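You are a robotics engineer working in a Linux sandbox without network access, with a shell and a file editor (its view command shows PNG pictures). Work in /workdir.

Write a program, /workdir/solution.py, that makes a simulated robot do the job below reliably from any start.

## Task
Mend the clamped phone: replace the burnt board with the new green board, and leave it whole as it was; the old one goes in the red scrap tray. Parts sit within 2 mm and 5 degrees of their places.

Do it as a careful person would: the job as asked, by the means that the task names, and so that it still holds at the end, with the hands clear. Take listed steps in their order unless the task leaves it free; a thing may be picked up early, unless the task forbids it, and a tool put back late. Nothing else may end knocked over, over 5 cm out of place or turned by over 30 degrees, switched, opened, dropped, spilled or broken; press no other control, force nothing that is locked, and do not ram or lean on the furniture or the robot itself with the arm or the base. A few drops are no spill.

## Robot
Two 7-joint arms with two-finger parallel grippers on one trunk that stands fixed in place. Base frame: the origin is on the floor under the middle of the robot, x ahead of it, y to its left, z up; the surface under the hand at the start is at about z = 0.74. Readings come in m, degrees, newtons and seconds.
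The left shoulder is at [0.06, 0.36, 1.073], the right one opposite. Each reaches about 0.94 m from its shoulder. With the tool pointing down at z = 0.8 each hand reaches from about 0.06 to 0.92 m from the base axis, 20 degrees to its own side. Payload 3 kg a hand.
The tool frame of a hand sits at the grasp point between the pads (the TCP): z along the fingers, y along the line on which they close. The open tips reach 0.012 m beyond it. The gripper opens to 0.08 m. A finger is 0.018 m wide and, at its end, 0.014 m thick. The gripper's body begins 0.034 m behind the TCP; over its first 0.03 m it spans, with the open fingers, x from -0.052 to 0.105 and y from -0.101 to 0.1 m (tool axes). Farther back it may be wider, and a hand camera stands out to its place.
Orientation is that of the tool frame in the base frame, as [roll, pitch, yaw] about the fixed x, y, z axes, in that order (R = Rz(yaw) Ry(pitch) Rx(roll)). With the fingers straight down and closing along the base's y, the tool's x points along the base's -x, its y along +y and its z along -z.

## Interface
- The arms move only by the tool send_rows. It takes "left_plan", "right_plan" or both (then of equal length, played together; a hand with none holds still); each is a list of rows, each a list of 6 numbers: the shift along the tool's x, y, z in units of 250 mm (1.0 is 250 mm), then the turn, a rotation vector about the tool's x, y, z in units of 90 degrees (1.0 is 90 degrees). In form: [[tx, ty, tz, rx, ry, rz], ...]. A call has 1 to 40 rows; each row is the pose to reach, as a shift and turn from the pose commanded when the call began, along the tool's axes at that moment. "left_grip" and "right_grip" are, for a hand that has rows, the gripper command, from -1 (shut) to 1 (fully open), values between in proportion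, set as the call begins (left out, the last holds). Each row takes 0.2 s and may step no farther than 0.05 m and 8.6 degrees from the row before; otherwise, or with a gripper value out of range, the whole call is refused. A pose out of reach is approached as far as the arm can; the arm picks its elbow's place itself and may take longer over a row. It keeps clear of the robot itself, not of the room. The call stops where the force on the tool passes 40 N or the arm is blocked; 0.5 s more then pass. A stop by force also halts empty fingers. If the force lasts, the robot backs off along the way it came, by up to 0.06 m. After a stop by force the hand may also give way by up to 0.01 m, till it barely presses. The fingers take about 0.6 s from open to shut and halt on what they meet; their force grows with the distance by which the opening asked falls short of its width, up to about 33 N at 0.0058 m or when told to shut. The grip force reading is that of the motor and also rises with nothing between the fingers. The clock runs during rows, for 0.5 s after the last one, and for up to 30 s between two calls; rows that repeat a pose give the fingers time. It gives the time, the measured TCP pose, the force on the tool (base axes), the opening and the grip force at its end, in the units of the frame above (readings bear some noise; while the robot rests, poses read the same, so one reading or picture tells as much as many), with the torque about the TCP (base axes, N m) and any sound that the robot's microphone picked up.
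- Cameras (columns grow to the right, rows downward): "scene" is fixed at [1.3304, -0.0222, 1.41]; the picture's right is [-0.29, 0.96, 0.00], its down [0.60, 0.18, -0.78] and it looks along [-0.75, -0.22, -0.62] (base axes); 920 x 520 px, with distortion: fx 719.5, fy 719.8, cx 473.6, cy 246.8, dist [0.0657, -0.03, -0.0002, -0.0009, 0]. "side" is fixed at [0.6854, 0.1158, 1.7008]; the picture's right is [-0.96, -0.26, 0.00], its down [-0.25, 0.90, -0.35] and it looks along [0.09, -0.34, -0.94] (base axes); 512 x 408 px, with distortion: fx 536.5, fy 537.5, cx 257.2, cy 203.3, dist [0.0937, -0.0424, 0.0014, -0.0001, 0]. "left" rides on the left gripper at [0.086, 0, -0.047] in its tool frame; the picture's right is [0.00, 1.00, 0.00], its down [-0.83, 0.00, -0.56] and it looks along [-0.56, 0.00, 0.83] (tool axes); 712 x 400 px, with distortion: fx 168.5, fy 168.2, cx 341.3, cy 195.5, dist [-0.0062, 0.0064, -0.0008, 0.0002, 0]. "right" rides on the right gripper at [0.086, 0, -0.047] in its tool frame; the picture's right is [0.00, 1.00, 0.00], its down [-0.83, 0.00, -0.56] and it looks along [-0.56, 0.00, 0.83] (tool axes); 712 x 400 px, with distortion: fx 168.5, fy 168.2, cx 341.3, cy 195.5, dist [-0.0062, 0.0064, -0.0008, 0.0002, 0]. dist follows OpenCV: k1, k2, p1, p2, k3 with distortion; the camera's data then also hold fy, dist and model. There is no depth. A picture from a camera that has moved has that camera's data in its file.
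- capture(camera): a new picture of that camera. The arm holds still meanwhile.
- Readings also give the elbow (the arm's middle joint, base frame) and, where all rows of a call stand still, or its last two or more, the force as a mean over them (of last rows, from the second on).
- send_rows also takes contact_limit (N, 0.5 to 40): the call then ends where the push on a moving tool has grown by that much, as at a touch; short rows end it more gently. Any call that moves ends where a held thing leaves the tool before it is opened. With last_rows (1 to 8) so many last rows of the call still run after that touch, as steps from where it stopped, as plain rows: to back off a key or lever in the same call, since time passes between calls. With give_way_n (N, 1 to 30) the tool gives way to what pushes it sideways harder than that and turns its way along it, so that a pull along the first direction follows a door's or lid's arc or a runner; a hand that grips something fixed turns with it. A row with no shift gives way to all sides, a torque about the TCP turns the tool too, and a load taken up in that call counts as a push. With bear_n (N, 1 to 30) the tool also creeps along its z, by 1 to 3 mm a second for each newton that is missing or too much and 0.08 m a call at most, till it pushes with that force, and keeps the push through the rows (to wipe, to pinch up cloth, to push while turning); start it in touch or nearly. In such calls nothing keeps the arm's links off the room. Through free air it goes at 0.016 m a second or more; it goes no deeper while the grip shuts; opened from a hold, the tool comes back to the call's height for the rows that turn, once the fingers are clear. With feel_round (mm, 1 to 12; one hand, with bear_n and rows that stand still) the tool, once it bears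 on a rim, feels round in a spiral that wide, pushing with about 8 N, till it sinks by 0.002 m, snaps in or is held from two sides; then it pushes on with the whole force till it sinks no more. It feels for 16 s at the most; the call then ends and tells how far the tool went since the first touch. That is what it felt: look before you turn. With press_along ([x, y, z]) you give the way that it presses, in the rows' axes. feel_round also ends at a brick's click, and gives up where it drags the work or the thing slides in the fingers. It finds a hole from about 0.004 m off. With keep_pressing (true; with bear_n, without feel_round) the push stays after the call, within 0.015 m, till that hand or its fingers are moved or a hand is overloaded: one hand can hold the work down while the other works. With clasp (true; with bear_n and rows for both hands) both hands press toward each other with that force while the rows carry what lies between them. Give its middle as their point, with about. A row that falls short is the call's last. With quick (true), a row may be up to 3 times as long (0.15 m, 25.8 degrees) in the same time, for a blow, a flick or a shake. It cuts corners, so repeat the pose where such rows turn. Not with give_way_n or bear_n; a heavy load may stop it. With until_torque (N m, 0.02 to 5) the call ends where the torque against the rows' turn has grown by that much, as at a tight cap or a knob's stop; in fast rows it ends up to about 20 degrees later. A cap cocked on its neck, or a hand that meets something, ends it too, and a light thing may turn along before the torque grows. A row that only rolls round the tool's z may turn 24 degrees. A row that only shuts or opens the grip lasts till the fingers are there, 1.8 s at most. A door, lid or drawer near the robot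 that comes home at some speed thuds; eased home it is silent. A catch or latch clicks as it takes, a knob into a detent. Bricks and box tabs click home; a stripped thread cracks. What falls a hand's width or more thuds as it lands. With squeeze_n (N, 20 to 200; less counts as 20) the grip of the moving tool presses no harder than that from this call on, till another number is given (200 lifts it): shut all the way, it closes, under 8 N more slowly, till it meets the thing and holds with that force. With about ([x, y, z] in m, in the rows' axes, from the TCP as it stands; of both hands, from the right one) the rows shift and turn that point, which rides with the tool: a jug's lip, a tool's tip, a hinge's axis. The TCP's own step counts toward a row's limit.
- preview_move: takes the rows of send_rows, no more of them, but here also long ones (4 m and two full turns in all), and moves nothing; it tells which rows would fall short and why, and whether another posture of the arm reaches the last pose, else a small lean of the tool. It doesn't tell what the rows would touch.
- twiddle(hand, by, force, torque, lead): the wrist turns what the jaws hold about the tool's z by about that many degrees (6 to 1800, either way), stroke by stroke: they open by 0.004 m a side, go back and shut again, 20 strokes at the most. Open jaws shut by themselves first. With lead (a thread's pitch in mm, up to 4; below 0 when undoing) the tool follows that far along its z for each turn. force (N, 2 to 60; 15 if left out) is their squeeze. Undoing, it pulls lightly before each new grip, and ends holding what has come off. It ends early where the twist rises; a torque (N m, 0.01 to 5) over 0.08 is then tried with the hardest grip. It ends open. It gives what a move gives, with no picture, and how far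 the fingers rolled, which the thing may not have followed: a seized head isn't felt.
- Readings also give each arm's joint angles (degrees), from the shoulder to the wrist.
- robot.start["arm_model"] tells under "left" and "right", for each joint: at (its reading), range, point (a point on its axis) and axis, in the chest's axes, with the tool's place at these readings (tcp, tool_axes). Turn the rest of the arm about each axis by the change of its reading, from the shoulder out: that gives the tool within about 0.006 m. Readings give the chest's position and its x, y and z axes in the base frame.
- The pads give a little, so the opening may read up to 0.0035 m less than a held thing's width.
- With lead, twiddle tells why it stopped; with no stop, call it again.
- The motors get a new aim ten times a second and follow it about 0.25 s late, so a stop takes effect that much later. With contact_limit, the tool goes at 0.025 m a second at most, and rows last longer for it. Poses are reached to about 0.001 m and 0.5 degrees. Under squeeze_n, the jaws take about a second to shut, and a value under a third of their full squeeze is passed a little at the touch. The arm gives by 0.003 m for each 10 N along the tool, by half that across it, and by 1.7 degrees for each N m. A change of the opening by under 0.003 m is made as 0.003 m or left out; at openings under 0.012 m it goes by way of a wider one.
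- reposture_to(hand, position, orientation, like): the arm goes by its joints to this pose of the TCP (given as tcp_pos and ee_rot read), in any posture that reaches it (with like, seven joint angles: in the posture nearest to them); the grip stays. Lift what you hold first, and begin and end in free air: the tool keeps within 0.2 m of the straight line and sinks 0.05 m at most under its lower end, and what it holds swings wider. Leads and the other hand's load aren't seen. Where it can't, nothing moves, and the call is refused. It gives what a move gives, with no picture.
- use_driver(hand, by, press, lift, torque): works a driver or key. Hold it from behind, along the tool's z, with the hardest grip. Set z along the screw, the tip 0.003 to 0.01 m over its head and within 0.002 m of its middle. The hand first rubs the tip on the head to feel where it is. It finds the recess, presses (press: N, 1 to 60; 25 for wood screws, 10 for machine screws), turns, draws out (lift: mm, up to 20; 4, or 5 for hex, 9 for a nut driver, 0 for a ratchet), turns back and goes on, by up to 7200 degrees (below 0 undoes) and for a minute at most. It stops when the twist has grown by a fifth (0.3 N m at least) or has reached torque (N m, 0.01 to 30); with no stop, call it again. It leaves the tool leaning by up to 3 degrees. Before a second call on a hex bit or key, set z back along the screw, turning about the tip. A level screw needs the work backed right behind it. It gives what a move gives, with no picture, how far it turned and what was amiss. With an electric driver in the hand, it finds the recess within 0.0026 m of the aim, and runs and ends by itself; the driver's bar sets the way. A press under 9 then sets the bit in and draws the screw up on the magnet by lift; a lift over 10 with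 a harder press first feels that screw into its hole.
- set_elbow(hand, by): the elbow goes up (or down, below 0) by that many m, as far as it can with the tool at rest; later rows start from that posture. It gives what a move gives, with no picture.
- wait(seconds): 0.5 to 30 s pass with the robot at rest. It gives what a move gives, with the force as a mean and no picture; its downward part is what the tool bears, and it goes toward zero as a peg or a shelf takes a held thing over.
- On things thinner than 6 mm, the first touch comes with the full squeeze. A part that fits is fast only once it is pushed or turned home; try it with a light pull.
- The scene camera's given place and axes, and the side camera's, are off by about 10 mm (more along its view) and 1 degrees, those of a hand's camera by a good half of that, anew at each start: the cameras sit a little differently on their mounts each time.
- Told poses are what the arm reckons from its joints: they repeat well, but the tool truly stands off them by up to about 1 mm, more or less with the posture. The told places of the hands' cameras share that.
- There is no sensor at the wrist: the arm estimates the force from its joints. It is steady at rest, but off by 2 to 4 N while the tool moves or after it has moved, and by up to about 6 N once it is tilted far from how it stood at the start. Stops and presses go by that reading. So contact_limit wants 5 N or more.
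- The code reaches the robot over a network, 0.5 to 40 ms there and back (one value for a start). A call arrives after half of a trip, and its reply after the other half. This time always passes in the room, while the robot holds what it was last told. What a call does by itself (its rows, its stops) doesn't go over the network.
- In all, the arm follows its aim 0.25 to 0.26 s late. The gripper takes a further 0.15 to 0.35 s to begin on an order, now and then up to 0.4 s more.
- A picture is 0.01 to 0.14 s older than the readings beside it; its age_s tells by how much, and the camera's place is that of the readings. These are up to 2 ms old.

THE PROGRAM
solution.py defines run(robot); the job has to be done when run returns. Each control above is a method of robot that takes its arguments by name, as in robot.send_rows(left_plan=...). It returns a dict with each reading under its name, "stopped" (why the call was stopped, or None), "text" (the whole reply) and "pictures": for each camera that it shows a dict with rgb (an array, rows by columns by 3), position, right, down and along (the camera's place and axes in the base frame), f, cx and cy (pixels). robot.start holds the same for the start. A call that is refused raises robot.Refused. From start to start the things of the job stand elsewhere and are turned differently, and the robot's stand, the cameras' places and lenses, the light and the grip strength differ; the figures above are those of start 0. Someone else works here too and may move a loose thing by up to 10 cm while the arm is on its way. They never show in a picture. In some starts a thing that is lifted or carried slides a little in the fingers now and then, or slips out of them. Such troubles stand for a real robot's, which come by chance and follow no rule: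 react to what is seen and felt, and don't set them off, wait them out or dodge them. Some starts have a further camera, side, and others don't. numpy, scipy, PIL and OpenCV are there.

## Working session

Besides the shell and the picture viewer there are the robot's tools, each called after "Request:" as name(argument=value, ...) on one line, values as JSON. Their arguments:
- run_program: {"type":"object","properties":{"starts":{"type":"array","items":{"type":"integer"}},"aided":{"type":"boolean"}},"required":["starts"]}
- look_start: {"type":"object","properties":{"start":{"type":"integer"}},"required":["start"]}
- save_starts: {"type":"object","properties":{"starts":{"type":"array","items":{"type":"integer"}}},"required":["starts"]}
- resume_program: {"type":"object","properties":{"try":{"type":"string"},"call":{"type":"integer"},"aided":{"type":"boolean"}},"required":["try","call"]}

Start 0 reads:
time: 0.0
left_tcp_pos: [0.4067, 0.0547, 1.0588]
left_ee_rot: [-179.9, 0.0, -180.0]
left_contact_force: [0.0, 0.0, 0.0]
left_torque: [0.0, 0.0, 0.0]
left_gripper_width: 0.08
left_finger_force: 0.0
left_joint angles: [31.5, -14.0, 9.4, 135.9, 2.7, 57.9, 39.2]
left_elbow: [0.055, 0.347, 1.399]
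right_tcp_pos: [0.4653, -0.3809, 1.0114]
right_ee_rot: [180.0, 0.0, 180.0]
right_contact_force: [0.0, 0.0, 0.0]
right_torque: [0.0, 0.0, 0.0]
right_gripper_width: 0.08
right_finger_force: 0.1
right_joint angles: [-3.7, -20.1, 0.7, 149.5, 0.3, 50.6, -3.2]
right_elbow: [0.029, -0.3571, 1.3982]
chest position: [0.0, 0.0001, 1.073]
chest axes: [[1.0, 0.0, 0.0], [0.0, 1.0, 0.0], [0.0, 0.0, 1.0]]
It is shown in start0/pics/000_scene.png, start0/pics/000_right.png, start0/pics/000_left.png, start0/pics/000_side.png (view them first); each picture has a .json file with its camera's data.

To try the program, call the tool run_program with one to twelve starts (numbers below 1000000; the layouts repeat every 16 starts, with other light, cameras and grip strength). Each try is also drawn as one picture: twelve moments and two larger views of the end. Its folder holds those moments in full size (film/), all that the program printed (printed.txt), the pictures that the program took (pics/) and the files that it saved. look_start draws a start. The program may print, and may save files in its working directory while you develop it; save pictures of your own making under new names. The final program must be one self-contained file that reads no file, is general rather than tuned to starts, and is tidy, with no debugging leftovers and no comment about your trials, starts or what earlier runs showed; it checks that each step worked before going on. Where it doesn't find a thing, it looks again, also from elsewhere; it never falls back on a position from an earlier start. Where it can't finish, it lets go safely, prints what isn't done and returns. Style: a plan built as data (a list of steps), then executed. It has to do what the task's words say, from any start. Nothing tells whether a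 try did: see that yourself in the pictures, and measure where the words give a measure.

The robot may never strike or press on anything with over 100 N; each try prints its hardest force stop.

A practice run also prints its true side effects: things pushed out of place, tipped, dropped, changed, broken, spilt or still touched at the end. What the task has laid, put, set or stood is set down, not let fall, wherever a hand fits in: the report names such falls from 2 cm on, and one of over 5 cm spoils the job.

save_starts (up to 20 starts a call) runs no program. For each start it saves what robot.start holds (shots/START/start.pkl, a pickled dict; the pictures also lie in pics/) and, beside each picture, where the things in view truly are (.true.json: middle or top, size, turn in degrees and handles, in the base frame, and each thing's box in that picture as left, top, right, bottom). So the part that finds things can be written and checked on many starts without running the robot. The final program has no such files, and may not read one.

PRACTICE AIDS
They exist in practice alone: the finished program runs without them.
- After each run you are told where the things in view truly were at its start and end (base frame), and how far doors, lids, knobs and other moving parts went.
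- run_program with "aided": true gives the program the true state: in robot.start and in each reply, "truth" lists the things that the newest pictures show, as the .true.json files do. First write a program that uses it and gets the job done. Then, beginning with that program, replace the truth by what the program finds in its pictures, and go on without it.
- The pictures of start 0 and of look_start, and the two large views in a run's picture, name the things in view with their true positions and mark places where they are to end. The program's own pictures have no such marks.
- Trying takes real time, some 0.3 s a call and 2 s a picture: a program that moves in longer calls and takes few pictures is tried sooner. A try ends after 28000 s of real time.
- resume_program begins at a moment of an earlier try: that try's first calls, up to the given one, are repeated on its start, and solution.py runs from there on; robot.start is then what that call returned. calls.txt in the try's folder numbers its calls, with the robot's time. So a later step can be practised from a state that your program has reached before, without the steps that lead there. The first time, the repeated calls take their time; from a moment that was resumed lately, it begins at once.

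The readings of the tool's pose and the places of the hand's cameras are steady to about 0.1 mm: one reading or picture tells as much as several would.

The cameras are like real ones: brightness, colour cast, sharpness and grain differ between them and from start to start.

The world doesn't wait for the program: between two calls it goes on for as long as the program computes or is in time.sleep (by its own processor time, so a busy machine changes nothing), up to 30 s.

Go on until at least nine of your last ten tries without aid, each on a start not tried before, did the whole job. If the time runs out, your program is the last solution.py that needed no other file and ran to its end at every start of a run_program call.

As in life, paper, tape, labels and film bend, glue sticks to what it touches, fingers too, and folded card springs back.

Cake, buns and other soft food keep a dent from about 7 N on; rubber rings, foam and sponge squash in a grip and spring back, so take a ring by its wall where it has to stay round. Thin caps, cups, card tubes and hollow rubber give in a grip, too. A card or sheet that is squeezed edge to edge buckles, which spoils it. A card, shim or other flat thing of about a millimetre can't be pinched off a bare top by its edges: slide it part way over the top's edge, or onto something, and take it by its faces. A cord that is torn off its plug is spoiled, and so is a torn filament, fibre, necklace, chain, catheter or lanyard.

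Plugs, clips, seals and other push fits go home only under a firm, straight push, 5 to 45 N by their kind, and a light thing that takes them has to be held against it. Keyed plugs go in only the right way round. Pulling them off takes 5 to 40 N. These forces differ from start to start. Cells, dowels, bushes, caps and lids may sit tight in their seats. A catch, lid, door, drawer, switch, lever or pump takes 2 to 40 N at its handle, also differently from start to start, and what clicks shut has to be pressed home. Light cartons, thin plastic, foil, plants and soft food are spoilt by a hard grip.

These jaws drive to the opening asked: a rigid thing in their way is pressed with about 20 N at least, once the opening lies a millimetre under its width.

```bash
cd /workdir; ls -laR . | head -50; cat start0/pics/*.json
```

```text
.:
total 16
drwxr-xr-x  4 agent agent 4096 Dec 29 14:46 .
drwxr-xr-x 22 root  root  4096 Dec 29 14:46 ..
drwxr-xr-x  2 agent agent 4096 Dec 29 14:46 pics
drwxr-xr-x  3 agent agent 4096 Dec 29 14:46 start0

./pics:
total 8
drwxr-xr-x 2 agent agent 4096 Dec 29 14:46 .
drwxr-xr-x 4 agent agent 4096 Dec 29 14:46 ..

./start0:
total 12
drwxr-xr-x 3 agent agent 4096 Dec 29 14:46 .
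drwxr-xr-x 4 agent agent 4096 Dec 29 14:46 ..
drwxr-xr-x 2 agent agent 4096 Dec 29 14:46 pics

./start0/pics:
total 1728
drwxr-xr-x 2 agent agent   4096 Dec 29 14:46 .
drwxr-xr-x 3 agent agent   4096 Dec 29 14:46 ..
-rw-r--r-- 1 agent agent    276 Jan  1  1970 000_left.json
-rw-r--r-- 1 agent agent 375259 Jan  1  1970 000_left.png
-rw-r--r-- 1 agent agent    274 Jan  1  1970 000_right.json
-rw-r--r-- 1 agent agent 379265 Jan  1  1970 000_right.png
-rw-r--r-- 1 agent agent    275 Jan  1  1970 000_scene.json
-rw-r--r-- 1 agent agent 650985 Jan  1  1970 000_scene.png
-rw-r--r-- 1 agent agent    277 Jan  1  1970 000_side.json
-rw-r--r-- 1 agent agent 335500 Jan  1  1970 000_side.png
{"position": [0.3208, 0.0546, 1.1049], "right": [-0.0004, 1.0, -0.0027], "down": [0.8265, 0.0018, 0.5629], "along": [0.5629, -0.0021, -0.8265], "f": 168.5, "cx": 341.3, "cy": 195.5, "fy": 168.2, "dist": [-0.0062, 0.0064, -0.0008, 0.0002, 0], "model": "radial", "age_s": 0.032}{"position": [0.3797, -0.3808, 1.0584], "right": [0.0001, 1.0, -0.0018], "down": [0.827, 0.0009, 0.5622], "along": [0.5622, -0.0015, -0.827], "f": 168.5, "cx": 341.3, "cy": 195.5, "fy": 168.2, "dist": [-0.0062, 0.0064, -0.0008, 0.0002, 0], "model": "radial", "age_s": 0.017}{"position": [1.3304, -0.0222, 1.41], "right": [-0.2856, 0.9583, 0.0], "down": [0.5956, 0.1775, -0.7834], "along": [-0.7508, -0.2238, -0.6215], "f": 719.5, "cx": 473.6, "cy": 246.8, "fy": 719.8, "dist": [0.0657, -0.03, -0.0002, -0.0009, 0], "model": "radial", "age_s": 0.034}{"position": [0.6854, 0.1158, 1.7008], "right": [-0.965, -0.2621, 0.0], "down": [-0.2454, 0.9034, -0.3516], "along": [0.0921, -0.3393, -0.9362], "f": 536.5, "cx": 257.2, "cy": 203.3, "fy": 537.5, "dist": [0.0937, -0.0424, 0.0014, -0.0001, 0], "model": "radial", "age_s": 0.018}
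```

View /workdir/start0/pics/000_scene.png

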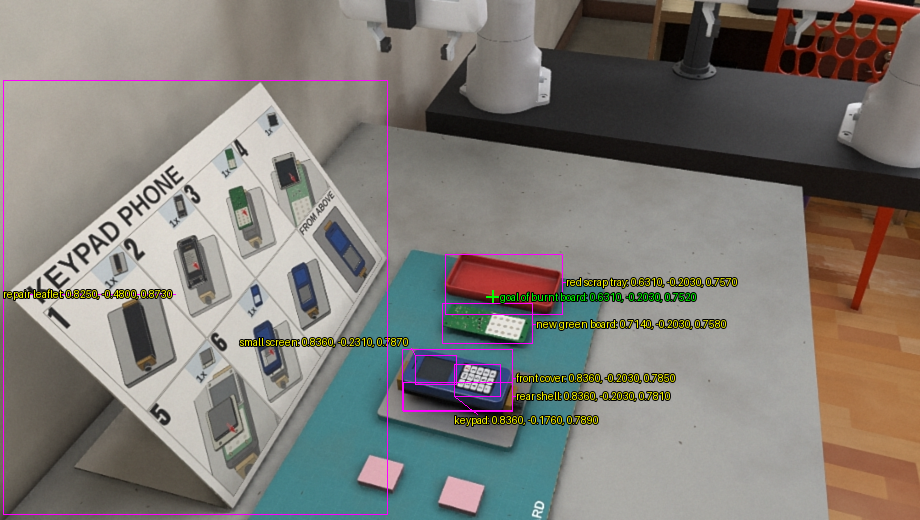

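View /workdir/start0/pics/000_right.png

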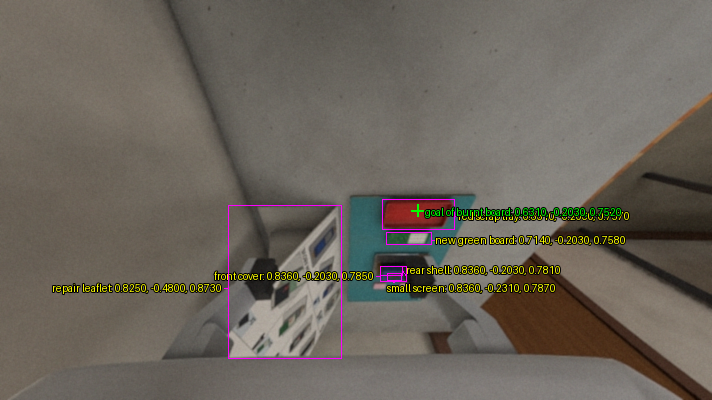

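View /workdir/start0/pics/000_left.png

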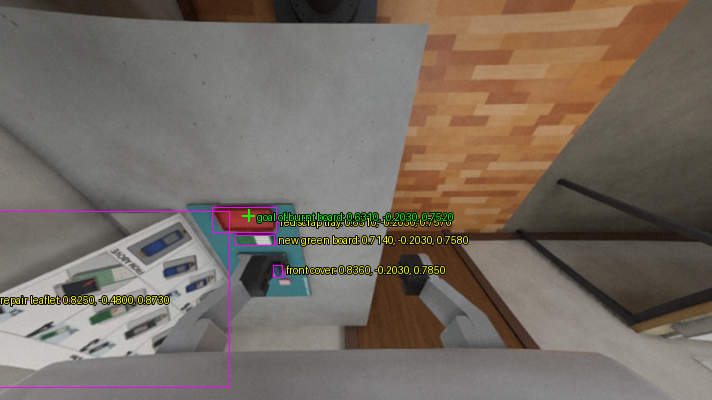

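View /workdir/start0/pics/000_side.png

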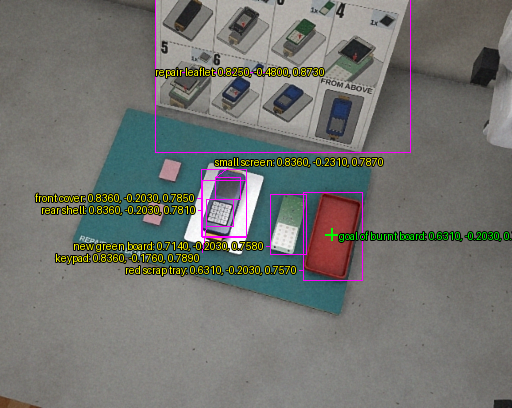

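Request:
save_starts(starts=[0,1,2,3,4,5,6,7,8,9,10,11,12,13,14,15])

```text
shots/0: start.pkl, pics/000_scene.true.json, pics/000_right.true.json, pics/000_left.true.json, pics/000_side.true.json
shots/1: start.pkl, pics/000_scene.true.json, pics/000_right.true.json, pics/000_left.true.json, pics/000_side.true.json
shots/2: start.pkl, pics/000_scene.true.json, pics/000_right.true.json, pics/000_left.true.json, pics/000_side.true.json
shots/3: start.pkl, pics/000_scene.true.json, pics/000_right.true.json, pics/000_left.true.json, pics/000_side.true.json
shots/4: start.pkl, pics/000_scene.true.json, pics/000_right.true.json, pics/000_left.true.json, pics/000_side.true.json
shots/5: start.pkl, pics/000_scene.true.json, pics/000_right.true.json, pics/000_left.true.json, pics/000_side.true.json
shots/6: start.pkl, pics/000_scene.true.json, pics/000_right.true.json, pics/000_left.true.json, pics/000_side.true.json
shots/7: start.pkl, pics/000_scene.true.json, pics/000_right.true.json, pics/000_left.true.json, pics/000_side.true.json
shots/8: start.pkl, pics/000_scene.true.json, pics/000_right.true.json, pics/000_left.true.json, pics/000_side.true.json
shots/9: start.pkl, pics/000_scene.true.json, pics/000_right.true.json, pics/000_left.true.json, pics/000_side.true.json
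shots/10: start.pkl, pics/000_scene.true.json, pics/000_right.true.json, pics/000_left.true.json, pics/000_side.true.json
shots/11: start.pkl, pics/000_scene.true.json, pics/000_right.true.json, pics/000_left.true.json, pics/000_side.true.json
shots/12: start.pkl, pics/000_scene.true.json, pics/000_right.true.json, pics/000_left.true.json, pics/000_side.true.json
shots/13: start.pkl, pics/000_scene.true.json, pics/000_right.true.json, pics/000_left.true.json, pics/000_side.true.json
shots/14: start.pkl, pics/000_scene.true.json, pics/000_right.true.json, pics/000_left.true.json, pics/000_side.true.json
shots/15: start.pkl, pics/000_scene.true.json, pics/000_right.true.json, pics/000_left.true.json, pics/000_side.true.json
```

```bash
cd /workdir; ls -R shots | head -40; cat shots/0/pics/*scene*.true.json; nproc; free -g; python3 -c "import cv2, scipy, numpy; print(cv2.__version__, scipy.__version__, numpy.__version__)"; python3 --version; pip list 2>/dev/null
```

```text
shots:
0
1
10
11
12
13
14
15
2
3
4
5
6
7
8
9

shots/0:
pics
start.pkl

shots/0/pics:
000_left.json
000_left.png
000_left.true.json
000_right.json
000_right.png
000_right.true.json
000_scene.json
000_scene.png
000_scene.true.json
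000_side.json
000_side.png
000_side.true.json

shots/1:
pics
start.pkl

{"time_s": 0.0, "things": [{"name": "new green board", "centre": [0.714, -0.203, 0.758], "size": [0.044, 0.11, 0.003], "yaw": 180.0, "tilt": 0, "foot_top_z": [0.756, 0.759], "box": [442, 303, 532, 343]}, {"name": "small screen", "centre": [0.836, -0.231, 0.787], "size": [0.046, 0.053, 0.004], "yaw": -180.0, "tilt": 0, "foot_top_z": [0.785, 0.789], "box": [415, 355, 456, 384]}, {"name": "keypad", "centre": [0.836, -0.176, 0.789], "size": [0.046, 0.054, 0.007], "yaw": 180.0, "tilt": 0, "foot_top_z": [0.785, 0.792], "box": [454, 364, 500, 396]}, {"name": "rear shell", "centre": [0.836, -0.203, 0.781], "size": [0.052, 0.12, 0.015], "yaw": -180.0, "tilt": 0, "foot_top_z": [0.774, 0.789], "box": [403, 382, 512, 411]}, {"name": "front cover", "centre": [0.836, -0.203, 0.785], "size": [0.052, 0.12, 0.013], "yaw": -180.0, "tilt": 0, "foot_top_z": [0.778, 0.791], "box": [402, 349, 512, 410]}, {"name": "scrap", "top": [0.631, -0.203, 0.752], "size": [0.07, 0.144], "yaw": 180.0}, {"name": "red scrap tray", "centre": [0.631, -0.203, 0.757], "size": [0.076, 0.15, 0.018], "yaw": 180.0, "tilt": 0, "foot_top_z": [0.748, 0.766], "box": [445, 254, 562, 314]}, {"name": "repair leaflet", "centre": [0.825, -0.48, 0.873], "size": [0.42, 0.193, 0.265], "yaw": -179.0, "tilt": 0, "foot_top_z": [0.74, 1.005], "box": [3, 80, 387, 514]}]}2
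               total        used        free      shared  buff/cache   available
Mem:               3           0           3           0           0           3
Swap:              0           0           0
4.12.0 1.16.1 2.3.5
Python 3.13.15
```

```bash
cd /workdir; cat > t.py <<'E'
import pickle, json, glob, numpy as np, cv2
s=pickle.load(open('shots/0/start.pkl','rb'))
for k,v in s.items():
    if k=='pictures':
        for c,p in v.items(): print(c,{a:(b if a!='rgb' else b.shape) for a,b in p.items()})
    else: print(k,v)
for i in range(16):
    s=pickle.load(open(f'shots/{i}/start.pkl','rb'))
    print(i, s['left_tcp_pos'], s['right_tcp_pos'], s['left_ee_rot'], s['right_ee_rot'], s.get('chest position'), {c:(p['rgb'].shape, p['position'], p['f']) for c,p in s['pictures'].items()})
    seen={}
    for f in glob.glob(f'shots/{i}/pics/*.true.json'):
        for t in json.load(open(f))['things']:
            seen[t['name']]=t
    for n,t in sorted(seen.items()):
        print('    ',n,{a:b for a,b in t.items() if a not in('name','box')})
E
python3 t.py
```

```text
stopped None
text time: 0.0
left_tcp_pos: [0.4067, 0.0547, 1.0588]
left_ee_rot: [-179.9, 0.0, -180.0]
left_contact_force: [0.0, 0.0, 0.0]
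left_torque: [0.0, 0.0, 0.0]
left_gripper_width: 0.08
left_finger_force: 0.0
left_joint angles: [31.5, -14.0, 9.4, 135.9, 2.7, 57.9, 39.2]
left_elbow: [0.055, 0.347, 1.399]
right_tcp_pos: [0.4653, -0.3809, 1.0114]
right_ee_rot: [180.0, 0.0, 180.0]
right_contact_force: [0.0, 0.0, 0.0]
right_torque: [0.0, 0.0, 0.0]
right_gripper_width: 0.08
right_finger_force: 0.1
right_joint angles: [-3.7, -20.1, 0.7, 149.5, 0.3, 50.6, -3.2]
right_elbow: [0.029, -0.3571, 1.3982]
chest position: [0.0, 0.0001, 1.073]
chest axes: [[1.0, 0.0, 0.0], [0.0, 1.0, 0.0], [0.0, 0.0, 1.0]]
time 0.0
left_tcp_pos [0.4067, 0.0547, 1.0588]
left_ee_rot [-179.9, 0.0, -180.0]
left_contact_force [0.0, 0.0, 0.0]
left_torque [0.0, 0.0, 0.0]
left_gripper_width 0.08
left_finger_force 0.0
left_joint angles [31.5, -14.0, 9.4, 135.9, 2.7, 57.9, 39.2]
left_elbow [0.055, 0.347, 1.399]
right_tcp_pos [0.4653, -0.3809, 1.0114]
right_ee_rot [180.0, 0.0, 180.0]
right_contact_force [0.0, 0.0, 0.0]
right_torque [0.0, 0.0, 0.0]
right_gripper_width 0.08
right_finger_force 0.1
right_joint angles [-3.7, -20.1, 0.7, 149.5, 0.3, 50.6, -3.2]
right_elbow [0.029, -0.3571, 1.3982]
chest position [0.0, 0.0001, 1.073]
chest axes [[1.0, 0.0, 0.0], [0.0, 1.0, 0.0], [0.0, 0.0, 1.0]]
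scene {'position': array([ 1.3304, -0.0222,  1.41  ]), 'right': array([-0.2856,  0.9583,  0.    ]), 'down': array([ 0.5956,  0.1775, -0.7834]), 'along': array([-0.7508, -0.2238, -0.6215]), 'f': 719.5, 'cx': 473.6, 'cy': 246.8, 'fy': 719.8, 'dist': array([ 0.0657, -0.03  , -0.0002, -0.0009,  0.    ]), 'model': 'radial', 'age_s': 0.034, 'rgb': (520, 920, 3)}
right {'position': array([ 0.3797, -0.3808,  1.0584]), 'right': array([ 1.0e-04,  1.0e+00, -1.8e-03]), 'down': array([0.827 , 0.0009, 0.5622]), 'along': array([ 0.5622, -0.0015, -0.827 ]), 'f': 168.5, 'cx': 341.3, 'cy': 195.5, 'fy': 168.2, 'dist': array([-0.0062,  0.0064, -0.0008,  0.0002,  0.    ]), 'model': 'radial', 'age_s': 0.017, 'rgb': (400, 712, 3)}
left {'position': array([0.3208, 0.0546, 1.1049]), 'right': array([-4.0e-04,  1.0e+00, -2.7e-03]), 'down': array([0.8265, 0.0018, 0.5629]), 'along': array([ 0.5629, -0.0021, -0.8265]), 'f': 168.5, 'cx': 341.3, 'cy': 195.5, 'fy': 168.2, 'dist': array([-0.0062,  0.0064, -0.0008,  0.0002,  0.    ]), 'model': 'radial', 'age_s': 0.032, 'rgb': (400, 712, 3)}
side {'position': array([0.6854, 0.1158, 1.7008]), 'right': array([-0.965 , -0.2621,  0.    ]), 'down': array([-0.2454,  0.9034, -0.3516]), 'along': array([ 0.0921, -0.3393, -0.9362]), 'f': 536.5, 'cx': 257.2, 'cy': 203.3, 'fy': 537.5, 'dist': array([ 0.0937, -0.0424,  0.0014, -0.0001,  0.    ]), 'model': 'radial', 'age_s': 0.018, 'rgb': (408, 512, 3)}
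arm_model {'left': {'at': [31.53, -14.04, 9.42, 135.91, 2.71, 57.92, 39.23], 'range': [[-164.0, 164.0], [-99.0, 99.0], [-164.0, 164.0], [6.0, 174.0], [-164.0, 164.0], [-33.0, 179.0], [-209.0, 119.0]], 'point': [[0.06, 0.36, 0.0], [0.06, 0.36, 0.0], [-0.0054, 0.4001, 0.3066], [0.0549, 0.3473, 0.3263], [0.3384, 0.1106, 0.1926], [0.3384, 0.1106, 0.1926], [0.4066, 0.0549, 0.0857]], 'axis': [[0.0, 0.0, -1.0], [0.5229, 0.8524, 0.0], [0.2068, -0.1269, -0.9701], [0.6513, 0.7578, 0.0397], [-0.6566, 0.5365, 0.5302], [0.6326, 0.7745, -0.0004], [-0.0007, 0.001, 1.0]], 'slides': [False, False, False, False, False, False, False], 'tcp': [0.4067, 0.0548, -0.0143], 'tool_axes': [[-1.0, 0.0002, -0.0007], [0.0002, 1.0, -0.001], [0.0007, -0.001, -1.0]]}, 'right': {'at': [-3.65, -20.13, 0.68, 149.5, 0.29, 50.65, -3.15], 'range': [[-164.0, 164.0], [-99.0, 99.0], [-164.0, 164.0], [6.0, 174.0], [-164.0, 164.0], [-33.0, 179.0], [-209.0, 119.0]], 'point': [[0.06, -0.36, 0.0], [0.06, -0.36, 0.0], [-0.0485, -0.3531, 0.2967], [0.0288, -0.357, 0.3251], [0.3775, -0.3761, 0.1453], [0.3775, -0.3761, 0.1453], [0.4653, -0.381, 0.0383]], 'axis': [[0.0, 0.0, 1.0], [0.0637, 0.998, 0.0], [-0.3435, 0.0219, 0.9389], [0.0525, 0.9986, -0.0041], [0.7719, -0.0432, -0.6343], [0.0558, 0.9984, -0.0001], [-0.0002, -0.0001, -1.0]], 'slides': [False, False, False, False, False, False, False], 'tcp': [0.4653, -0.381, -0.0617], 'tool_axes': [[-1.0, 0.0008, 0.0002], [0.0008, 1.0, -0.0001], [-0.0002, -0.0001, -1.0]]}}
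0 [0.4067, 0.0547, 1.0588] [0.4653, -0.3809, 1.0114] [-179.9, 0.0, -180.0] [180.0, 0.0, 180.0] [0.0, 0.0001, 1.073] {'scene': ((520, 920, 3), array([ 1.3304, -0.0222,  1.41  ]), 719.5), 'right': ((400, 712, 3), array([ 0.3797, -0.3808,  1.0584]), 168.5), 'left': ((400, 712, 3), array([0.3208, 0.0546, 1.1049]), 168.5), 'side': ((408, 512, 3), array([0.6854, 0.1158, 1.7008]), 536.5)}
     front cover {'centre': [0.836, -0.203, 0.785], 'size': [0.052, 0.12, 0.013], 'yaw': -180.0, 'tilt': 0, 'foot_top_z': [0.778, 0.791]}
     keypad {'centre': [0.836, -0.176, 0.789], 'size': [0.046, 0.054, 0.007], 'yaw': 180.0, 'tilt': 0, 'foot_top_z': [0.785, 0.792]}
     new green board {'centre': [0.714, -0.203, 0.758], 'size': [0.044, 0.11, 0.003], 'yaw': 180.0, 'tilt': 0, 'foot_top_z': [0.756, 0.759]}
     rear shell {'centre': [0.836, -0.203, 0.781], 'size': [0.052, 0.12, 0.015], 'yaw': -180.0, 'tilt': 0, 'foot_top_z': [0.774, 0.789]}
     red scrap tray {'centre': [0.631, -0.203, 0.757], 'size': [0.076, 0.15, 0.018], 'yaw': 180.0, 'tilt': 0, 'foot_top_z': [0.748, 0.766]}
     repair leaflet {'centre': [0.825, -0.48, 0.873], 'size': [0.42, 0.193, 0.265], 'yaw': -179.0, 'tilt': 0, 'foot_top_z': [0.74, 1.005]}
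     scrap {'top': [0.631, -0.203, 0.752], 'size': [0.07, 0.144], 'yaw': 180.0}
     small screen {'centre': [0.836, -0.231, 0.787], 'size': [0.046, 0.053, 0.004], 'yaw': -180.0, 'tilt': 0, 'foot_top_z': [0.785, 0.789]}
1 [0.4072, 0.0499, 1.0923] [0.5198, -0.4296, 1.0503] [-180.0, 0.0, 179.9] [-180.0, 0.0, 180.0] [-0.0, -0.0001, 1.0729] {'scene': ((520, 920, 3), array([1.1774, 0.0442, 1.6043]), 719.5), 'right': ((400, 712, 3), array([ 0.4339, -0.4295,  1.0975]), 168.5), 'left': ((400, 712, 3), array([0.3219, 0.0498, 1.1389]), 168.5), 'side': ((408, 512, 3), array([ 0.5962, -0.1772,  1.7759]), 536.5)}
     front cover {'centre': [0.836, -0.203, 0.785], 'size': [0.052, 0.12, 0.013], 'yaw': -180.0, 'tilt': 0, 'foot_top_z': [0.778, 0.791]}
     keypad {'centre': [0.836, -0.176, 0.789], 'size': [0.046, 0.054, 0.007], 'yaw': 180.0, 'tilt': 0, 'foot_top_z': [0.785, 0.792]}
     new green board {'centre': [0.714, -0.203, 0.758], 'size': [0.044, 0.11, 0.003], 'yaw': 180.0, 'tilt': 0, 'foot_top_z': [0.756, 0.759]}
     rear shell {'centre': [0.836, -0.203, 0.781], 'size': [0.052, 0.12, 0.015], 'yaw': -180.0, 'tilt': 0, 'foot_top_z': [0.774, 0.789]}
     red scrap tray {'centre': [0.631, -0.203, 0.757], 'size': [0.076, 0.15, 0.018], 'yaw': 180.0, 'tilt': 0, 'foot_top_z': [0.748, 0.766]}
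     repair leaflet {'centre': [0.864, -0.482, 0.873], 'size': [0.42, 0.193, 0.265], 'yaw': 180.0, 'tilt': 0, 'foot_top_z': [0.74, 1.005]}
     scrap {'top': [0.631, -0.203, 0.752], 'size': [0.07, 0.144], 'yaw': 180.0}
     small screen {'centre': [0.836, -0.231, 0.787], 'size': [0.046, 0.053, 0.004], 'yaw': -180.0, 'tilt': 0, 'foot_top_z': [0.785, 0.789]}
2 [0.483, 0.0473, 1.0278] [0.447, -0.3594, 0.997] [180.0, 0.0, 180.0] [-180.0, 0.0, -179.9] [0.0, 0.0001, 1.0729] {'scene': ((520, 920, 3), array([1.2621, 0.1933, 1.3897]), 719.5), 'right': ((400, 712, 3), array([ 0.3611, -0.3594,  1.0443]), 168.5), 'left': ((400, 712, 3), array([0.398 , 0.0472, 1.0739]), 168.5), 'side': ((408, 512, 3), array([0.7386, 0.0573, 1.7017]), 535.5)}
     front cover {'centre': [0.836, -0.203, 0.785], 'size': [0.052, 0.12, 0.013], 'yaw': -180.0, 'tilt': 0, 'foot_top_z': [0.778, 0.791]}
     keypad {'centre': [0.836, -0.175, 0.789], 'size': [0.046, 0.054, 0.007], 'yaw': -180.0, 'tilt': 0, 'foot_top_z': [0.785, 0.792]}
     new green board {'centre': [0.714, -0.203, 0.758], 'size': [0.044, 0.11, 0.003], 'yaw': -180.0, 'tilt': 0, 'foot_top_z': [0.756, 0.759]}
     rear shell {'centre': [0.836, -0.203, 0.781], 'size': [0.052, 0.12, 0.015], 'yaw': -180.0, 'tilt': 0, 'foot_top_z': [0.774, 0.789]}
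     red scrap tray {'centre': [0.631, -0.203, 0.757], 'size': [0.076, 0.15, 0.018], 'yaw': -180.0, 'tilt': 0, 'foot_top_z': [0.748, 0.766]}
     repair leaflet {'centre': [0.825, -0.477, 0.873], 'size': [0.42, 0.193, 0.265], 'yaw': -180.0, 'tilt': 0, 'foot_top_z': [0.74, 1.005]}
     scrap {'top': [0.631, -0.203, 0.752], 'size': [0.07, 0.144], 'yaw': -180.0}
     small screen {'centre': [0.836, -0.231, 0.787], 'size': [0.046, 0.053, 0.004], 'yaw': -180.0, 'tilt': 0, 'foot_top_z': [0.785, 0.789]}
3 [0.4093, 0.0322, 1.0597] [0.4135, -0.3432, 1.0192] [180.0, 0.0, -179.9] [180.0, 0.0, 180.0] [0.0001, -0.0001, 1.0731] {'scene': ((520, 920, 3), array([ 1.3045, -0.0327,  1.4594]), 710.3), 'right': ((400, 712, 3), array([ 0.3275, -0.3434,  1.0663]), 168.5), 'left': ((400, 712, 3), array([0.324 , 0.0324, 1.106 ]), 168.5), 'side': ((408, 512, 3), array([0.6556, 0.2666, 2.0165]), 536.5)}
     front cover {'centre': [0.836, -0.203, 0.785], 'size': [0.052, 0.12, 0.013], 'yaw': -180.0, 'tilt': 0, 'foot_top_z': [0.778, 0.791]}
     keypad {'centre': [0.836, -0.175, 0.789], 'size': [0.046, 0.054, 0.007], 'yaw': -180.0, 'tilt': 0, 'foot_top_z': [0.785, 0.792]}
     new green board {'centre': [0.714, -0.203, 0.758], 'size': [0.044, 0.11, 0.003], 'yaw': -180.0, 'tilt': 0, 'foot_top_z': [0.756, 0.759]}
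     rear shell {'centre': [0.836, -0.203, 0.781], 'size': [0.052, 0.12, 0.015], 'yaw': -180.0, 'tilt': 0, 'foot_top_z': [0.774, 0.789]}
     red scrap tray {'centre': [0.631, -0.203, 0.757], 'size': [0.076, 0.15, 0.018], 'yaw': -180.0, 'tilt': 0, 'foot_top_z': [0.748, 0.766]}
     scrap {'top': [0.631, -0.203, 0.752], 'size': [0.07, 0.144], 'yaw': -180.0}
     small screen {'centre': [0.836, -0.231, 0.787], 'size': [0.046, 0.053, 0.004], 'yaw': -180.0, 'tilt': 0, 'foot_top_z': [0.785, 0.789]}
4 [0.484, 0.037, 1.0057] [0.4442, -0.3273, 1.0703] [-180.0, 0.0, -179.9] [179.9, 0.0, -180.0] [0.0, -0.0, 1.0732] {'scene': ((520, 920, 3), array([1.1369, 0.2558, 1.4791]), 719.5), 'right': ((400, 712, 3), array([ 0.3585, -0.3274,  1.1175]), 168.5), 'left': ((400, 712, 3), array([0.3979, 0.0371, 1.0521]), 168.5), 'side': ((408, 512, 3), array([0.5699, 0.0605, 1.6965]), 494.1)}
     front cover {'centre': [0.836, -0.203, 0.785], 'size': [0.052, 0.12, 0.013], 'yaw': -180.0, 'tilt': 0, 'foot_top_z': [0.778, 0.791]}
     keypad {'centre': [0.836, -0.175, 0.789], 'size': [0.046, 0.054, 0.007], 'yaw': -180.0, 'tilt': 0, 'foot_top_z': [0.785, 0.792]}
     new green board {'centre': [0.714, -0.203, 0.758], 'size': [0.044, 0.11, 0.003], 'yaw': -180.0, 'tilt': 0, 'foot_top_z': [0.756, 0.759]}
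     rear shell {'centre': [0.836, -0.203, 0.781], 'size': [0.052, 0.12, 0.015], 'yaw': -180.0, 'tilt': 0, 'foot_top_z': [0.774, 0.789]}
     red scrap tray {'centre': [0.618, -0.197, 0.757], 'size': [0.076, 0.15, 0.018], 'yaw': -170.0, 'tilt': 0, 'foot_top_z': [0.748, 0.766]}
     scrap {'top': [0.618, -0.197, 0.752], 'size': [0.07, 0.144], 'yaw': -170.0}
     small screen {'centre': [0.836, -0.231, 0.787], 'size': [0.046, 0.053, 0.004], 'yaw': -180.0, 'tilt': 0, 'foot_top_z': [0.785, 0.789]}
5 [0.5768, 0.1413, 1.0382] [0.4141, -0.3704, 1.0731] [180.0, 0.0, -179.9] [180.0, 0.0, 180.0] [0.0, -0.0001, 1.073] {'scene': ((520, 920, 3), array([ 1.3414, -0.0099,  1.4921]), 640.6), 'right': ((400, 712, 3), array([ 0.3283, -0.3702,  1.1203]), 168.5), 'left': ((400, 712, 3), array([0.4908, 0.1406, 1.0849]), 168.5), 'side': ((408, 512, 3), array([0.7866, 0.1432, 1.7376]), 521.8)}
     front cover {'centre': [0.836, -0.203, 0.785], 'size': [0.052, 0.12, 0.013], 'yaw': -180.0, 'tilt': 0, 'foot_top_z': [0.778, 0.791]}
     keypad {'centre': [0.836, -0.175, 0.789], 'size': [0.046, 0.054, 0.007], 'yaw': -180.0, 'tilt': 0, 'foot_top_z': [0.785, 0.792]}
     new green board {'centre': [0.714, -0.203, 0.758], 'size': [0.044, 0.11, 0.003], 'yaw': -180.0, 'tilt': 0, 'foot_top_z': [0.756, 0.759]}
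     rear shell {'centre': [0.836, -0.203, 0.781], 'size': [0.052, 0.12, 0.015], 'yaw': -180.0, 'tilt': 0, 'foot_top_z': [0.774, 0.789]}
     red scrap tray {'centre': [0.631, -0.203, 0.757], 'size': [0.076, 0.15, 0.018], 'yaw': -180.0, 'tilt': 0, 'foot_top_z': [0.748, 0.766]}
     scrap {'top': [0.631, -0.203, 0.752], 'size': [0.07, 0.144], 'yaw': -180.0}
     small screen {'centre': [0.836, -0.231, 0.787], 'size': [0.046, 0.053, 0.004], 'yaw': -180.0, 'tilt': 0, 'foot_top_z': [0.785, 0.789]}
6 [0.5976, 0.1116, 1.0567] [0.4443, -0.3848, 0.9922] [180.0, 0.0, -180.0] [-179.6, -0.2, -179.7] [-0.0001, -0.0, 1.073] {'scene': ((520, 920, 3), array([1.1392, 0.2587, 1.5316]), 719.5), 'right': ((400, 712, 3), array([ 0.3588, -0.3849,  1.0397]), 168.5), 'left': ((400, 712, 3), array([0.5116, 0.111 , 1.1029]), 168.5), 'side': ((408, 512, 3), array([0.5517, 0.2642, 2.0288]), 536.5)}
     front cover {'centre': [0.836, -0.203, 0.785], 'size': [0.052, 0.12, 0.013], 'yaw': -180.0, 'tilt': 0, 'foot_top_z': [0.778, 0.791]}
     keypad {'centre': [0.836, -0.175, 0.789], 'size': [0.046, 0.054, 0.007], 'yaw': -180.0, 'tilt': 0, 'foot_top_z': [0.785, 0.792]}
     new green board {'centre': [0.714, -0.203, 0.758], 'size': [0.044, 0.11, 0.003], 'yaw': -180.0, 'tilt': 0, 'foot_top_z': [0.756, 0.759]}
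     rear shell {'centre': [0.836, -0.203, 0.781], 'size': [0.052, 0.12, 0.015], 'yaw': -180.0, 'tilt': 0, 'foot_top_z': [0.774, 0.789]}
     red scrap tray {'centre': [0.631, -0.203, 0.757], 'size': [0.076, 0.15, 0.018], 'yaw': -180.0, 'tilt': 0, 'foot_top_z': [0.748, 0.766]}
     scrap {'top': [0.631, -0.203, 0.752], 'size': [0.07, 0.144], 'yaw': -180.0}
     small screen {'centre': [0.836, -0.231, 0.787], 'size': [0.046, 0.053, 0.004], 'yaw': -180.0, 'tilt': 0, 'foot_top_z': [0.785, 0.789]}
7 [0.5069, 0.1205, 1.0801] [0.5186, -0.395, 1.0703] [180.0, 0.0, 180.0] [-180.0, -0.1, 180.0] [0.0001, -0.0002, 1.073] {'scene': ((520, 920, 3), array([1.1857, 0.3234, 1.4398]), 719.5), 'right': ((400, 712, 3), array([ 0.4327, -0.3951,  1.1178]), 168.5), 'left': ((400, 712, 3), array([0.422 , 0.1207, 1.1261]), 168.5), 'side': ((408, 512, 3), array([0.764 , 0.0102, 1.7327]), 536.5)}
     front cover {'centre': [0.836, -0.203, 0.785], 'size': [0.052, 0.12, 0.013], 'yaw': -180.0, 'tilt': 0, 'foot_top_z': [0.778, 0.791]}
     keypad {'centre': [0.836, -0.176, 0.789], 'size': [0.046, 0.054, 0.007], 'yaw': 180.0, 'tilt': 0, 'foot_top_z': [0.785, 0.792]}
     new green board {'centre': [0.714, -0.203, 0.758], 'size': [0.044, 0.11, 0.003], 'yaw': 180.0, 'tilt': 0, 'foot_top_z': [0.756, 0.759]}
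     rear shell {'centre': [0.836, -0.203, 0.781], 'size': [0.052, 0.12, 0.015], 'yaw': -180.0, 'tilt': 0, 'foot_top_z': [0.774, 0.789]}
     red scrap tray {'centre': [0.631, -0.203, 0.757], 'size': [0.076, 0.15, 0.018], 'yaw': 180.0, 'tilt': 0, 'foot_top_z': [0.748, 0.766]}
     repair leaflet {'centre': [0.837, -0.477, 0.873], 'size': [0.42, 0.193, 0.265], 'yaw': -179.0, 'tilt': 0, 'foot_top_z': [0.74, 1.005]}
     scrap {'top': [0.631, -0.203, 0.752], 'size': [0.07, 0.144], 'yaw': 180.0}
     small screen {'centre': [0.836, -0.231, 0.787], 'size': [0.046, 0.053, 0.004], 'yaw': -180.0, 'tilt': 0, 'foot_top_z': [0.785, 0.789]}
8 [0.4068, 0.0556, 1.0912] [0.417, -0.3843, 1.0942] [180.0, -0.1, 180.0] [-180.0, 0.0, 180.0] [-0.0001, 0.0002, 1.0731] {'scene': ((520, 920, 3), array([1.1486, 0.3035, 1.3934]), 719.5), 'right': ((400, 712, 3), array([ 0.3311, -0.3842,  1.1417]), 168.5), 'left': ((400, 712, 3), array([0.3211, 0.0552, 1.1376]), 168.5), 'side': ((408, 512, 3), array([0.6893, 0.0522, 1.7146]), 525.8)}
     front cover {'centre': [0.836, -0.203, 0.785], 'size': [0.052, 0.12, 0.013], 'yaw': -180.0, 'tilt': 0, 'foot_top_z': [0.778, 0.791]}
     keypad {'centre': [0.836, -0.175, 0.789], 'size': [0.046, 0.054, 0.007], 'yaw': -180.0, 'tilt': 0, 'foot_top_z': [0.785, 0.792]}
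     new green board {'centre': [0.714, -0.203, 0.758], 'size': [0.044, 0.11, 0.003], 'yaw': -180.0, 'tilt': 0, 'foot_top_z': [0.756, 0.759]}
     rear shell {'centre': [0.836, -0.203, 0.781], 'size': [0.052, 0.12, 0.015], 'yaw': -180.0, 'tilt': 0, 'foot_top_z': [0.774, 0.789]}
     red scrap tray {'centre': [0.631, -0.203, 0.757], 'size': [0.076, 0.15, 0.018], 'yaw': -180.0, 'tilt': 0, 'foot_top_z': [0.748, 0.766]}
     scrap {'top': [0.631, -0.203, 0.752], 'size': [0.07, 0.144], 'yaw': -180.0}
     small screen {'centre': [0.836, -0.231, 0.787], 'size': [0.046, 0.053, 0.004], 'yaw': -180.0, 'tilt': 0, 'foot_top_z': [0.785, 0.789]}
9 [0.408, 0.0468, 1.0573] [0.516, -0.3436, 1.0594] [180.0, 0.0, -180.0] [-180.0, -0.1, 180.0] [0.0002, -0.0, 1.0729] {'scene': ((520, 920, 3), array([1.2057, 0.1721, 1.48  ]), 719.5), 'right': ((400, 712, 3), array([ 0.4301, -0.3434,  1.1067]), 168.5), 'left': ((400, 712, 3), array([0.3222, 0.0464, 1.1036]), 168.5), 'side': ((408, 512, 3), array([0.705 , 0.2558, 2.025 ]), 536.5)}
     front cover {'centre': [0.836, -0.203, 0.785], 'size': [0.052, 0.12, 0.013], 'yaw': -180.0, 'tilt': 0, 'foot_top_z': [0.778, 0.791]}
     keypad {'centre': [0.836, -0.175, 0.789], 'size': [0.046, 0.054, 0.007], 'yaw': -180.0, 'tilt': 0, 'foot_top_z': [0.785, 0.792]}
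     new green board {'centre': [0.714, -0.203, 0.758], 'size': [0.044, 0.11, 0.003], 'yaw': -180.0, 'tilt': 0, 'foot_top_z': [0.756, 0.759]}
     rear shell {'centre': [0.836, -0.203, 0.781], 'size': [0.052, 0.12, 0.015], 'yaw': -180.0, 'tilt': 0, 'foot_top_z': [0.774, 0.789]}
     red scrap tray {'centre': [0.631, -0.203, 0.757], 'size': [0.076, 0.15, 0.018], 'yaw': -180.0, 'tilt': 0, 'foot_top_z': [0.748, 0.766]}
     repair leaflet {'centre': [0.834, -0.484, 0.873], 'size': [0.42, 0.193, 0.265], 'yaw': 179.0, 'tilt': 0, 'foot_top_z': [0.74, 1.005]}
     scrap {'top': [0.631, -0.203, 0.752], 'size': [0.07, 0.144], 'yaw': -180.0}
     small screen {'centre': [0.836, -0.231, 0.787], 'size': [0.046, 0.053, 0.004], 'yaw': -180.0, 'tilt': 0, 'foot_top_z': [0.785, 0.789]}
10 [0.409, 0.0354, 1.0506] [0.4777, -0.3079, 1.0709] [180.0, 0.0, -180.0] [-180.0, 0.0, -179.9] [0.0, -0.0001, 1.0729] {'scene': ((520, 920, 3), array([1.2641, 0.1402, 1.479 ]), 719.5), 'right': ((400, 712, 3), array([ 0.3921, -0.3077,  1.1181]), 168.5), 'left': ((400, 712, 3), array([0.3232, 0.0348, 1.0966]), 168.5), 'side': ((408, 512, 3), array([0.7448, 0.0383, 1.7404]), 511.7)}
     front cover {'centre': [0.836, -0.203, 0.785], 'size': [0.052, 0.12, 0.013], 'yaw': -180.0, 'tilt': 0, 'foot_top_z': [0.778, 0.791]}
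     keypad {'centre': [0.836, -0.175, 0.789], 'size': [0.046, 0.054, 0.007], 'yaw': -180.0, 'tilt': 0, 'foot_top_z': [0.785, 0.792]}
     new green board {'centre': [0.714, -0.203, 0.758], 'size': [0.044, 0.11, 0.003], 'yaw': -180.0, 'tilt': 0, 'foot_top_z': [0.756, 0.759]}
     rear shell {'centre': [0.836, -0.203, 0.781], 'size': [0.052, 0.12, 0.015], 'yaw': -180.0, 'tilt': 0, 'foot_top_z': [0.774, 0.789]}
     red scrap tray {'centre': [0.631, -0.203, 0.757], 'size': [0.076, 0.15, 0.018], 'yaw': -180.0, 'tilt': 0, 'foot_top_z': [0.748, 0.766]}
     scrap {'top': [0.631, -0.203, 0.752], 'size': [0.07, 0.144], 'yaw': -180.0}
     small screen {'centre': [0.836, -0.231, 0.787], 'size': [0.046, 0.053, 0.004], 'yaw': -180.0, 'tilt': 0, 'foot_top_z': [0.785, 0.789]}
11 [0.5925, 0.1206, 1.0235] [0.5854, -0.3699, 1.0755] [-180.0, 0.0, -180.0] [-180.0, 0.0, -180.0] [-0.0001, 0.0001, 1.0728] {'scene': ((520, 920, 3), array([1.2717, 0.0561, 1.5315]), 719.5), 'right': ((400, 712, 3), array([ 0.4994, -0.37  ,  1.123 ]), 168.5), 'left': ((400, 712, 3), array([0.5113, 0.1205, 1.0641]), 168.5), 'side': ((408, 512, 3), array([0.6402, 0.0132, 1.6912]), 445.3)}
     front cover {'centre': [0.836, -0.203, 0.785], 'size': [0.052, 0.12, 0.013], 'yaw': -180.0, 'tilt': 0, 'foot_top_z': [0.778, 0.791]}
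     keypad {'centre': [0.836, -0.175, 0.789], 'size': [0.046, 0.054, 0.007], 'yaw': -180.0, 'tilt': 0, 'foot_top_z': [0.785, 0.792]}
     new green board {'centre': [0.714, -0.203, 0.758], 'size': [0.044, 0.11, 0.003], 'yaw': -180.0, 'tilt': 0, 'foot_top_z': [0.756, 0.759]}
     phone vice {'centre': [0.836, -0.203, 0.762], 'size': [0.11, 0.16, 0.029], 'yaw': -180.0, 'tilt': 0, 'foot_top_z': [0.748, 0.777]}
     rear shell {'centre': [0.836, -0.203, 0.781], 'size': [0.052, 0.12, 0.015], 'yaw': -180.0, 'tilt': 0, 'foot_top_z': [0.774, 0.789]}
     red scrap tray {'centre': [0.631, -0.203, 0.757], 'size': [0.076, 0.15, 0.018], 'yaw': -180.0, 'tilt': 0, 'foot_top_z': [0.748, 0.766]}
     repair job board {'centre': [0.836, -0.213, 0.748], 'size': [0.5, 0.29, 0.016], 'yaw': -180.0, 'tilt': 0, 'foot_top_z': [0.74, 0.756]}
     repair leaflet {'centre': [0.859, -0.474, 0.873], 'size': [0.42, 0.193, 0.265], 'yaw': -179.0, 'tilt': 0, 'foot_top_z': [0.74, 1.005]}
     scrap {'top': [0.631, -0.203, 0.752], 'size': [0.07, 0.144], 'yaw': -180.0}
     small screen {'centre': [0.836, -0.231, 0.787], 'size': [0.046, 0.053, 0.004], 'yaw': -180.0, 'tilt': 0, 'foot_top_z': [0.785, 0.789]}
12 [0.4797, 0.0723, 1.0266] [0.3979, -0.3493, 1.0304] [-180.0, 0.0, 180.0] [180.0, 0.0, -180.0] [0.0001, 0.0, 1.0732] {'scene': ((520, 920, 3), array([1.2097, 0.3691, 1.8569]), 719.5), 'right': ((400, 712, 3), array([ 0.3123, -0.3492,  1.0772]), 168.5), 'left': ((400, 712, 3), array([0.394 , 0.0726, 1.0726]), 168.5), 'side': ((408, 512, 3), array([0.6874, 0.0287, 1.7439]), 494.9)}
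     front cover {'centre': [0.836, -0.203, 0.785], 'size': [0.052, 0.12, 0.013], 'yaw': -180.0, 'tilt': 0, 'foot_top_z': [0.778, 0.791]}
     keypad {'centre': [0.836, -0.175, 0.789], 'size': [0.046, 0.054, 0.007], 'yaw': -180.0, 'tilt': 0, 'foot_top_z': [0.785, 0.792]}
     new green board {'centre': [0.714, -0.203, 0.758], 'size': [0.044, 0.11, 0.003], 'yaw': -180.0, 'tilt': 0, 'foot_top_z': [0.756, 0.759]}
     rear shell {'centre': [0.836, -0.203, 0.781], 'size': [0.052, 0.12, 0.015], 'yaw': -180.0, 'tilt': 0, 'foot_top_z': [0.774, 0.789]}
     red scrap tray {'centre': [0.631, -0.203, 0.757], 'size': [0.076, 0.15, 0.018], 'yaw': -180.0, 'tilt': 0, 'foot_top_z': [0.748, 0.766]}
     scrap {'top': [0.631, -0.203, 0.752], 'size': [0.07, 0.144], 'yaw': -180.0}
     small screen {'centre': [0.836, -0.231, 0.787], 'size': [0.046, 0.053, 0.004], 'yaw': -180.0, 'tilt': 0, 'foot_top_z': [0.785, 0.789]}
13 [0.4789, 0.0781, 1.0584] [0.4428, -0.4023, 1.0679] [180.0, 0.0, 180.0] [180.0, 0.1, -179.9] [0.0, 0.0, 1.0732] {'scene': ((520, 920, 3), array([1.2294, 0.2218, 1.4409]), 719.5), 'right': ((400, 712, 3), array([ 0.3566, -0.4024,  1.1151]), 168.5), 'left': ((400, 712, 3), array([0.3936, 0.0776, 1.1049]), 168.5), 'side': ((408, 512, 3), array([0.72  , 0.0064, 1.7343]), 511.5)}
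     front cover {'centre': [0.836, -0.203, 0.785], 'size': [0.052, 0.12, 0.013], 'yaw': -180.0, 'tilt': 0, 'foot_top_z': [0.778, 0.791]}
     keypad {'centre': [0.836, -0.175, 0.789], 'size': [0.046, 0.054, 0.007], 'yaw': -180.0, 'tilt': 0, 'foot_top_z': [0.785, 0.792]}
     new green board {'centre': [0.714, -0.203, 0.758], 'size': [0.044, 0.11, 0.003], 'yaw': -180.0, 'tilt': 0, 'foot_top_z': [0.756, 0.759]}
     rear shell {'centre': [0.836, -0.203, 0.781], 'size': [0.052, 0.12, 0.015], 'yaw': -180.0, 'tilt': 0, 'foot_top_z': [0.774, 0.789]}
     red scrap tray {'centre': [0.631, -0.203, 0.757], 'size': [0.076, 0.15, 0.018], 'yaw': -180.0, 'tilt': 0, 'foot_top_z': [0.748, 0.766]}
     scrap {'top': [0.631, -0.203, 0.752], 'size': [0.07, 0.144], 'yaw': -180.0}
     small screen {'centre': [0.836, -0.231, 0.787], 'size': [0.046, 0.053, 0.004], 'yaw': -180.0, 'tilt': 0, 'foot_top_z': [0.785, 0.789]}
14 [0.4824, 0.0504, 1.0392] [0.3997, -0.3541, 0.9979] [180.0, -0.1, -179.9] [180.0, 0.0, -179.9] [-0.0001, -0.0001, 1.0728] {'scene': ((520, 920, 3), array([1.3002, 0.1367, 1.4019]), 719.5), 'right': ((400, 712, 3), array([ 0.3136, -0.3542,  1.0451]), 168.5), 'left': ((400, 712, 3), array([0.3972, 0.0499, 1.0858]), 168.5), 'side': ((408, 512, 3), array([0.5053, 0.0808, 1.6977]), 536.5)}
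     front cover {'centre': [0.836, -0.203, 0.785], 'size': [0.052, 0.12, 0.013], 'yaw': -180.0, 'tilt': 0, 'foot_top_z': [0.778, 0.791]}
     keypad {'centre': [0.836, -0.175, 0.789], 'size': [0.046, 0.054, 0.007], 'yaw': -180.0, 'tilt': 0, 'foot_top_z': [0.785, 0.792]}
     new green board {'centre': [0.714, -0.203, 0.758], 'size': [0.044, 0.11, 0.003], 'yaw': -180.0, 'tilt': 0, 'foot_top_z': [0.756, 0.759]}
     rear shell {'centre': [0.836, -0.203, 0.781], 'size': [0.052, 0.12, 0.015], 'yaw': -180.0, 'tilt': 0, 'foot_top_z': [0.774, 0.789]}
     red scrap tray {'centre': [0.631, -0.203, 0.757], 'size': [0.076, 0.15, 0.018], 'yaw': -180.0, 'tilt': 0, 'foot_top_z': [0.748, 0.766]}
     scrap {'top': [0.631, -0.203, 0.752], 'size': [0.07, 0.144], 'yaw': -180.0}
     small screen {'centre': [0.836, -0.231, 0.787], 'size': [0.046, 0.053, 0.004], 'yaw': -180.0, 'tilt': 0, 'foot_top_z': [0.785, 0.789]}
15 [0.5505, 0.1141, 1.0321] [0.5193, -0.399, 1.0368] [180.0, 0.0, -179.9] [180.0, 0.0, -179.9] [0.0001, 0.0001, 1.0728] {'scene': ((520, 920, 3), array([1.2925, 0.2208, 1.3916]), 719.5), 'right': ((400, 712, 3), array([ 0.4335, -0.3993,  1.0842]), 168.5), 'left': ((400, 712, 3), array([0.465 , 0.1146, 1.0784]), 168.5), 'side': ((408, 512, 3), array([0.8236, 0.0431, 1.7037]), 536.5)}
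     front cover {'centre': [0.836, -0.203, 0.785], 'size': [0.052, 0.12, 0.013], 'yaw': -180.0, 'tilt': 0, 'foot_top_z': [0.778, 0.791]}
     keypad {'centre': [0.836, -0.175, 0.789], 'size': [0.046, 0.054, 0.007], 'yaw': -180.0, 'tilt': 0, 'foot_top_z': [0.785, 0.792]}
     new green board {'centre': [0.714, -0.203, 0.758], 'size': [0.044, 0.11, 0.003], 'yaw': -180.0, 'tilt': 0, 'foot_top_z': [0.756, 0.759]}
     rear shell {'centre': [0.836, -0.203, 0.781], 'size': [0.052, 0.12, 0.015], 'yaw': -180.0, 'tilt': 0, 'foot_top_z': [0.774, 0.789]}
     red scrap tray {'centre': [0.631, -0.203, 0.757], 'size': [0.076, 0.15, 0.018], 'yaw': -180.0, 'tilt': 0, 'foot_top_z': [0.748, 0.766]}
     repair leaflet {'centre': [0.836, -0.479, 0.873], 'size': [0.42, 0.193, 0.265], 'yaw': -180.0, 'tilt': 0, 'foot_top_z': [0.74, 1.005]}
     scrap {'top': [0.631, -0.203, 0.752], 'size': [0.07, 0.144], 'yaw': -180.0}
     small screen {'centre': [0.836, -0.231, 0.787], 'size': [0.046, 0.053, 0.004], 'yaw': -180.0, 'tilt': 0, 'foot_top_z': [0.785, 0.789]}
```

```bash
cd /workdir; cat > t.py <<'E'
import pickle, json, glob, numpy as np, cv2
for cam,sz in (('scene',(690,390)),('side',(512,408))):
  ims=[]
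  for i in range(16):
    s=pickle.load(open(f'shots/{i}/start.pkl','rb'))
    im=cv2.resize(s['pictures'][cam]['rgb'][:,:,::-1],sz,interpolation=cv2.INTER_AREA)
    cv2.putText(im,str(i),(5,25),0,1,(0,255,255),2)
    ims.append(im)
  if cam=='scene':
    cv2.imwrite('m_scene_a.png',np.vstack([np.hstack(ims[r*2:r*2+2]) for r in range(4)]))
    cv2.imwrite('m_scene_b.png',np.vstack([np.hstack(ims[8+r*2:8+r*2+2]) for r in range(4)]))
  else:
    cv2.imwrite('m_side.png',np.vstack([np.hstack(ims[r*4:r*4+4]) for r in range(4)]))
s=pickle.load(open(f'shots/0/start.pkl','rb'))
im=s['pictures']['scene']['rgb'][:,:,::-1]
cv2.imwrite('z1.png',cv2.resize(im[70:520,0:400],None,fx=3,fy=3,interpolation=cv2.INTER_CUBIC))
cv2.imwrite('z2.png',cv2.resize(im[240:520,340:600],None,fx=5,fy=5,interpolation=cv2.INTER_CUBIC))
E
python3 t.py
```

```text
(no output)
```

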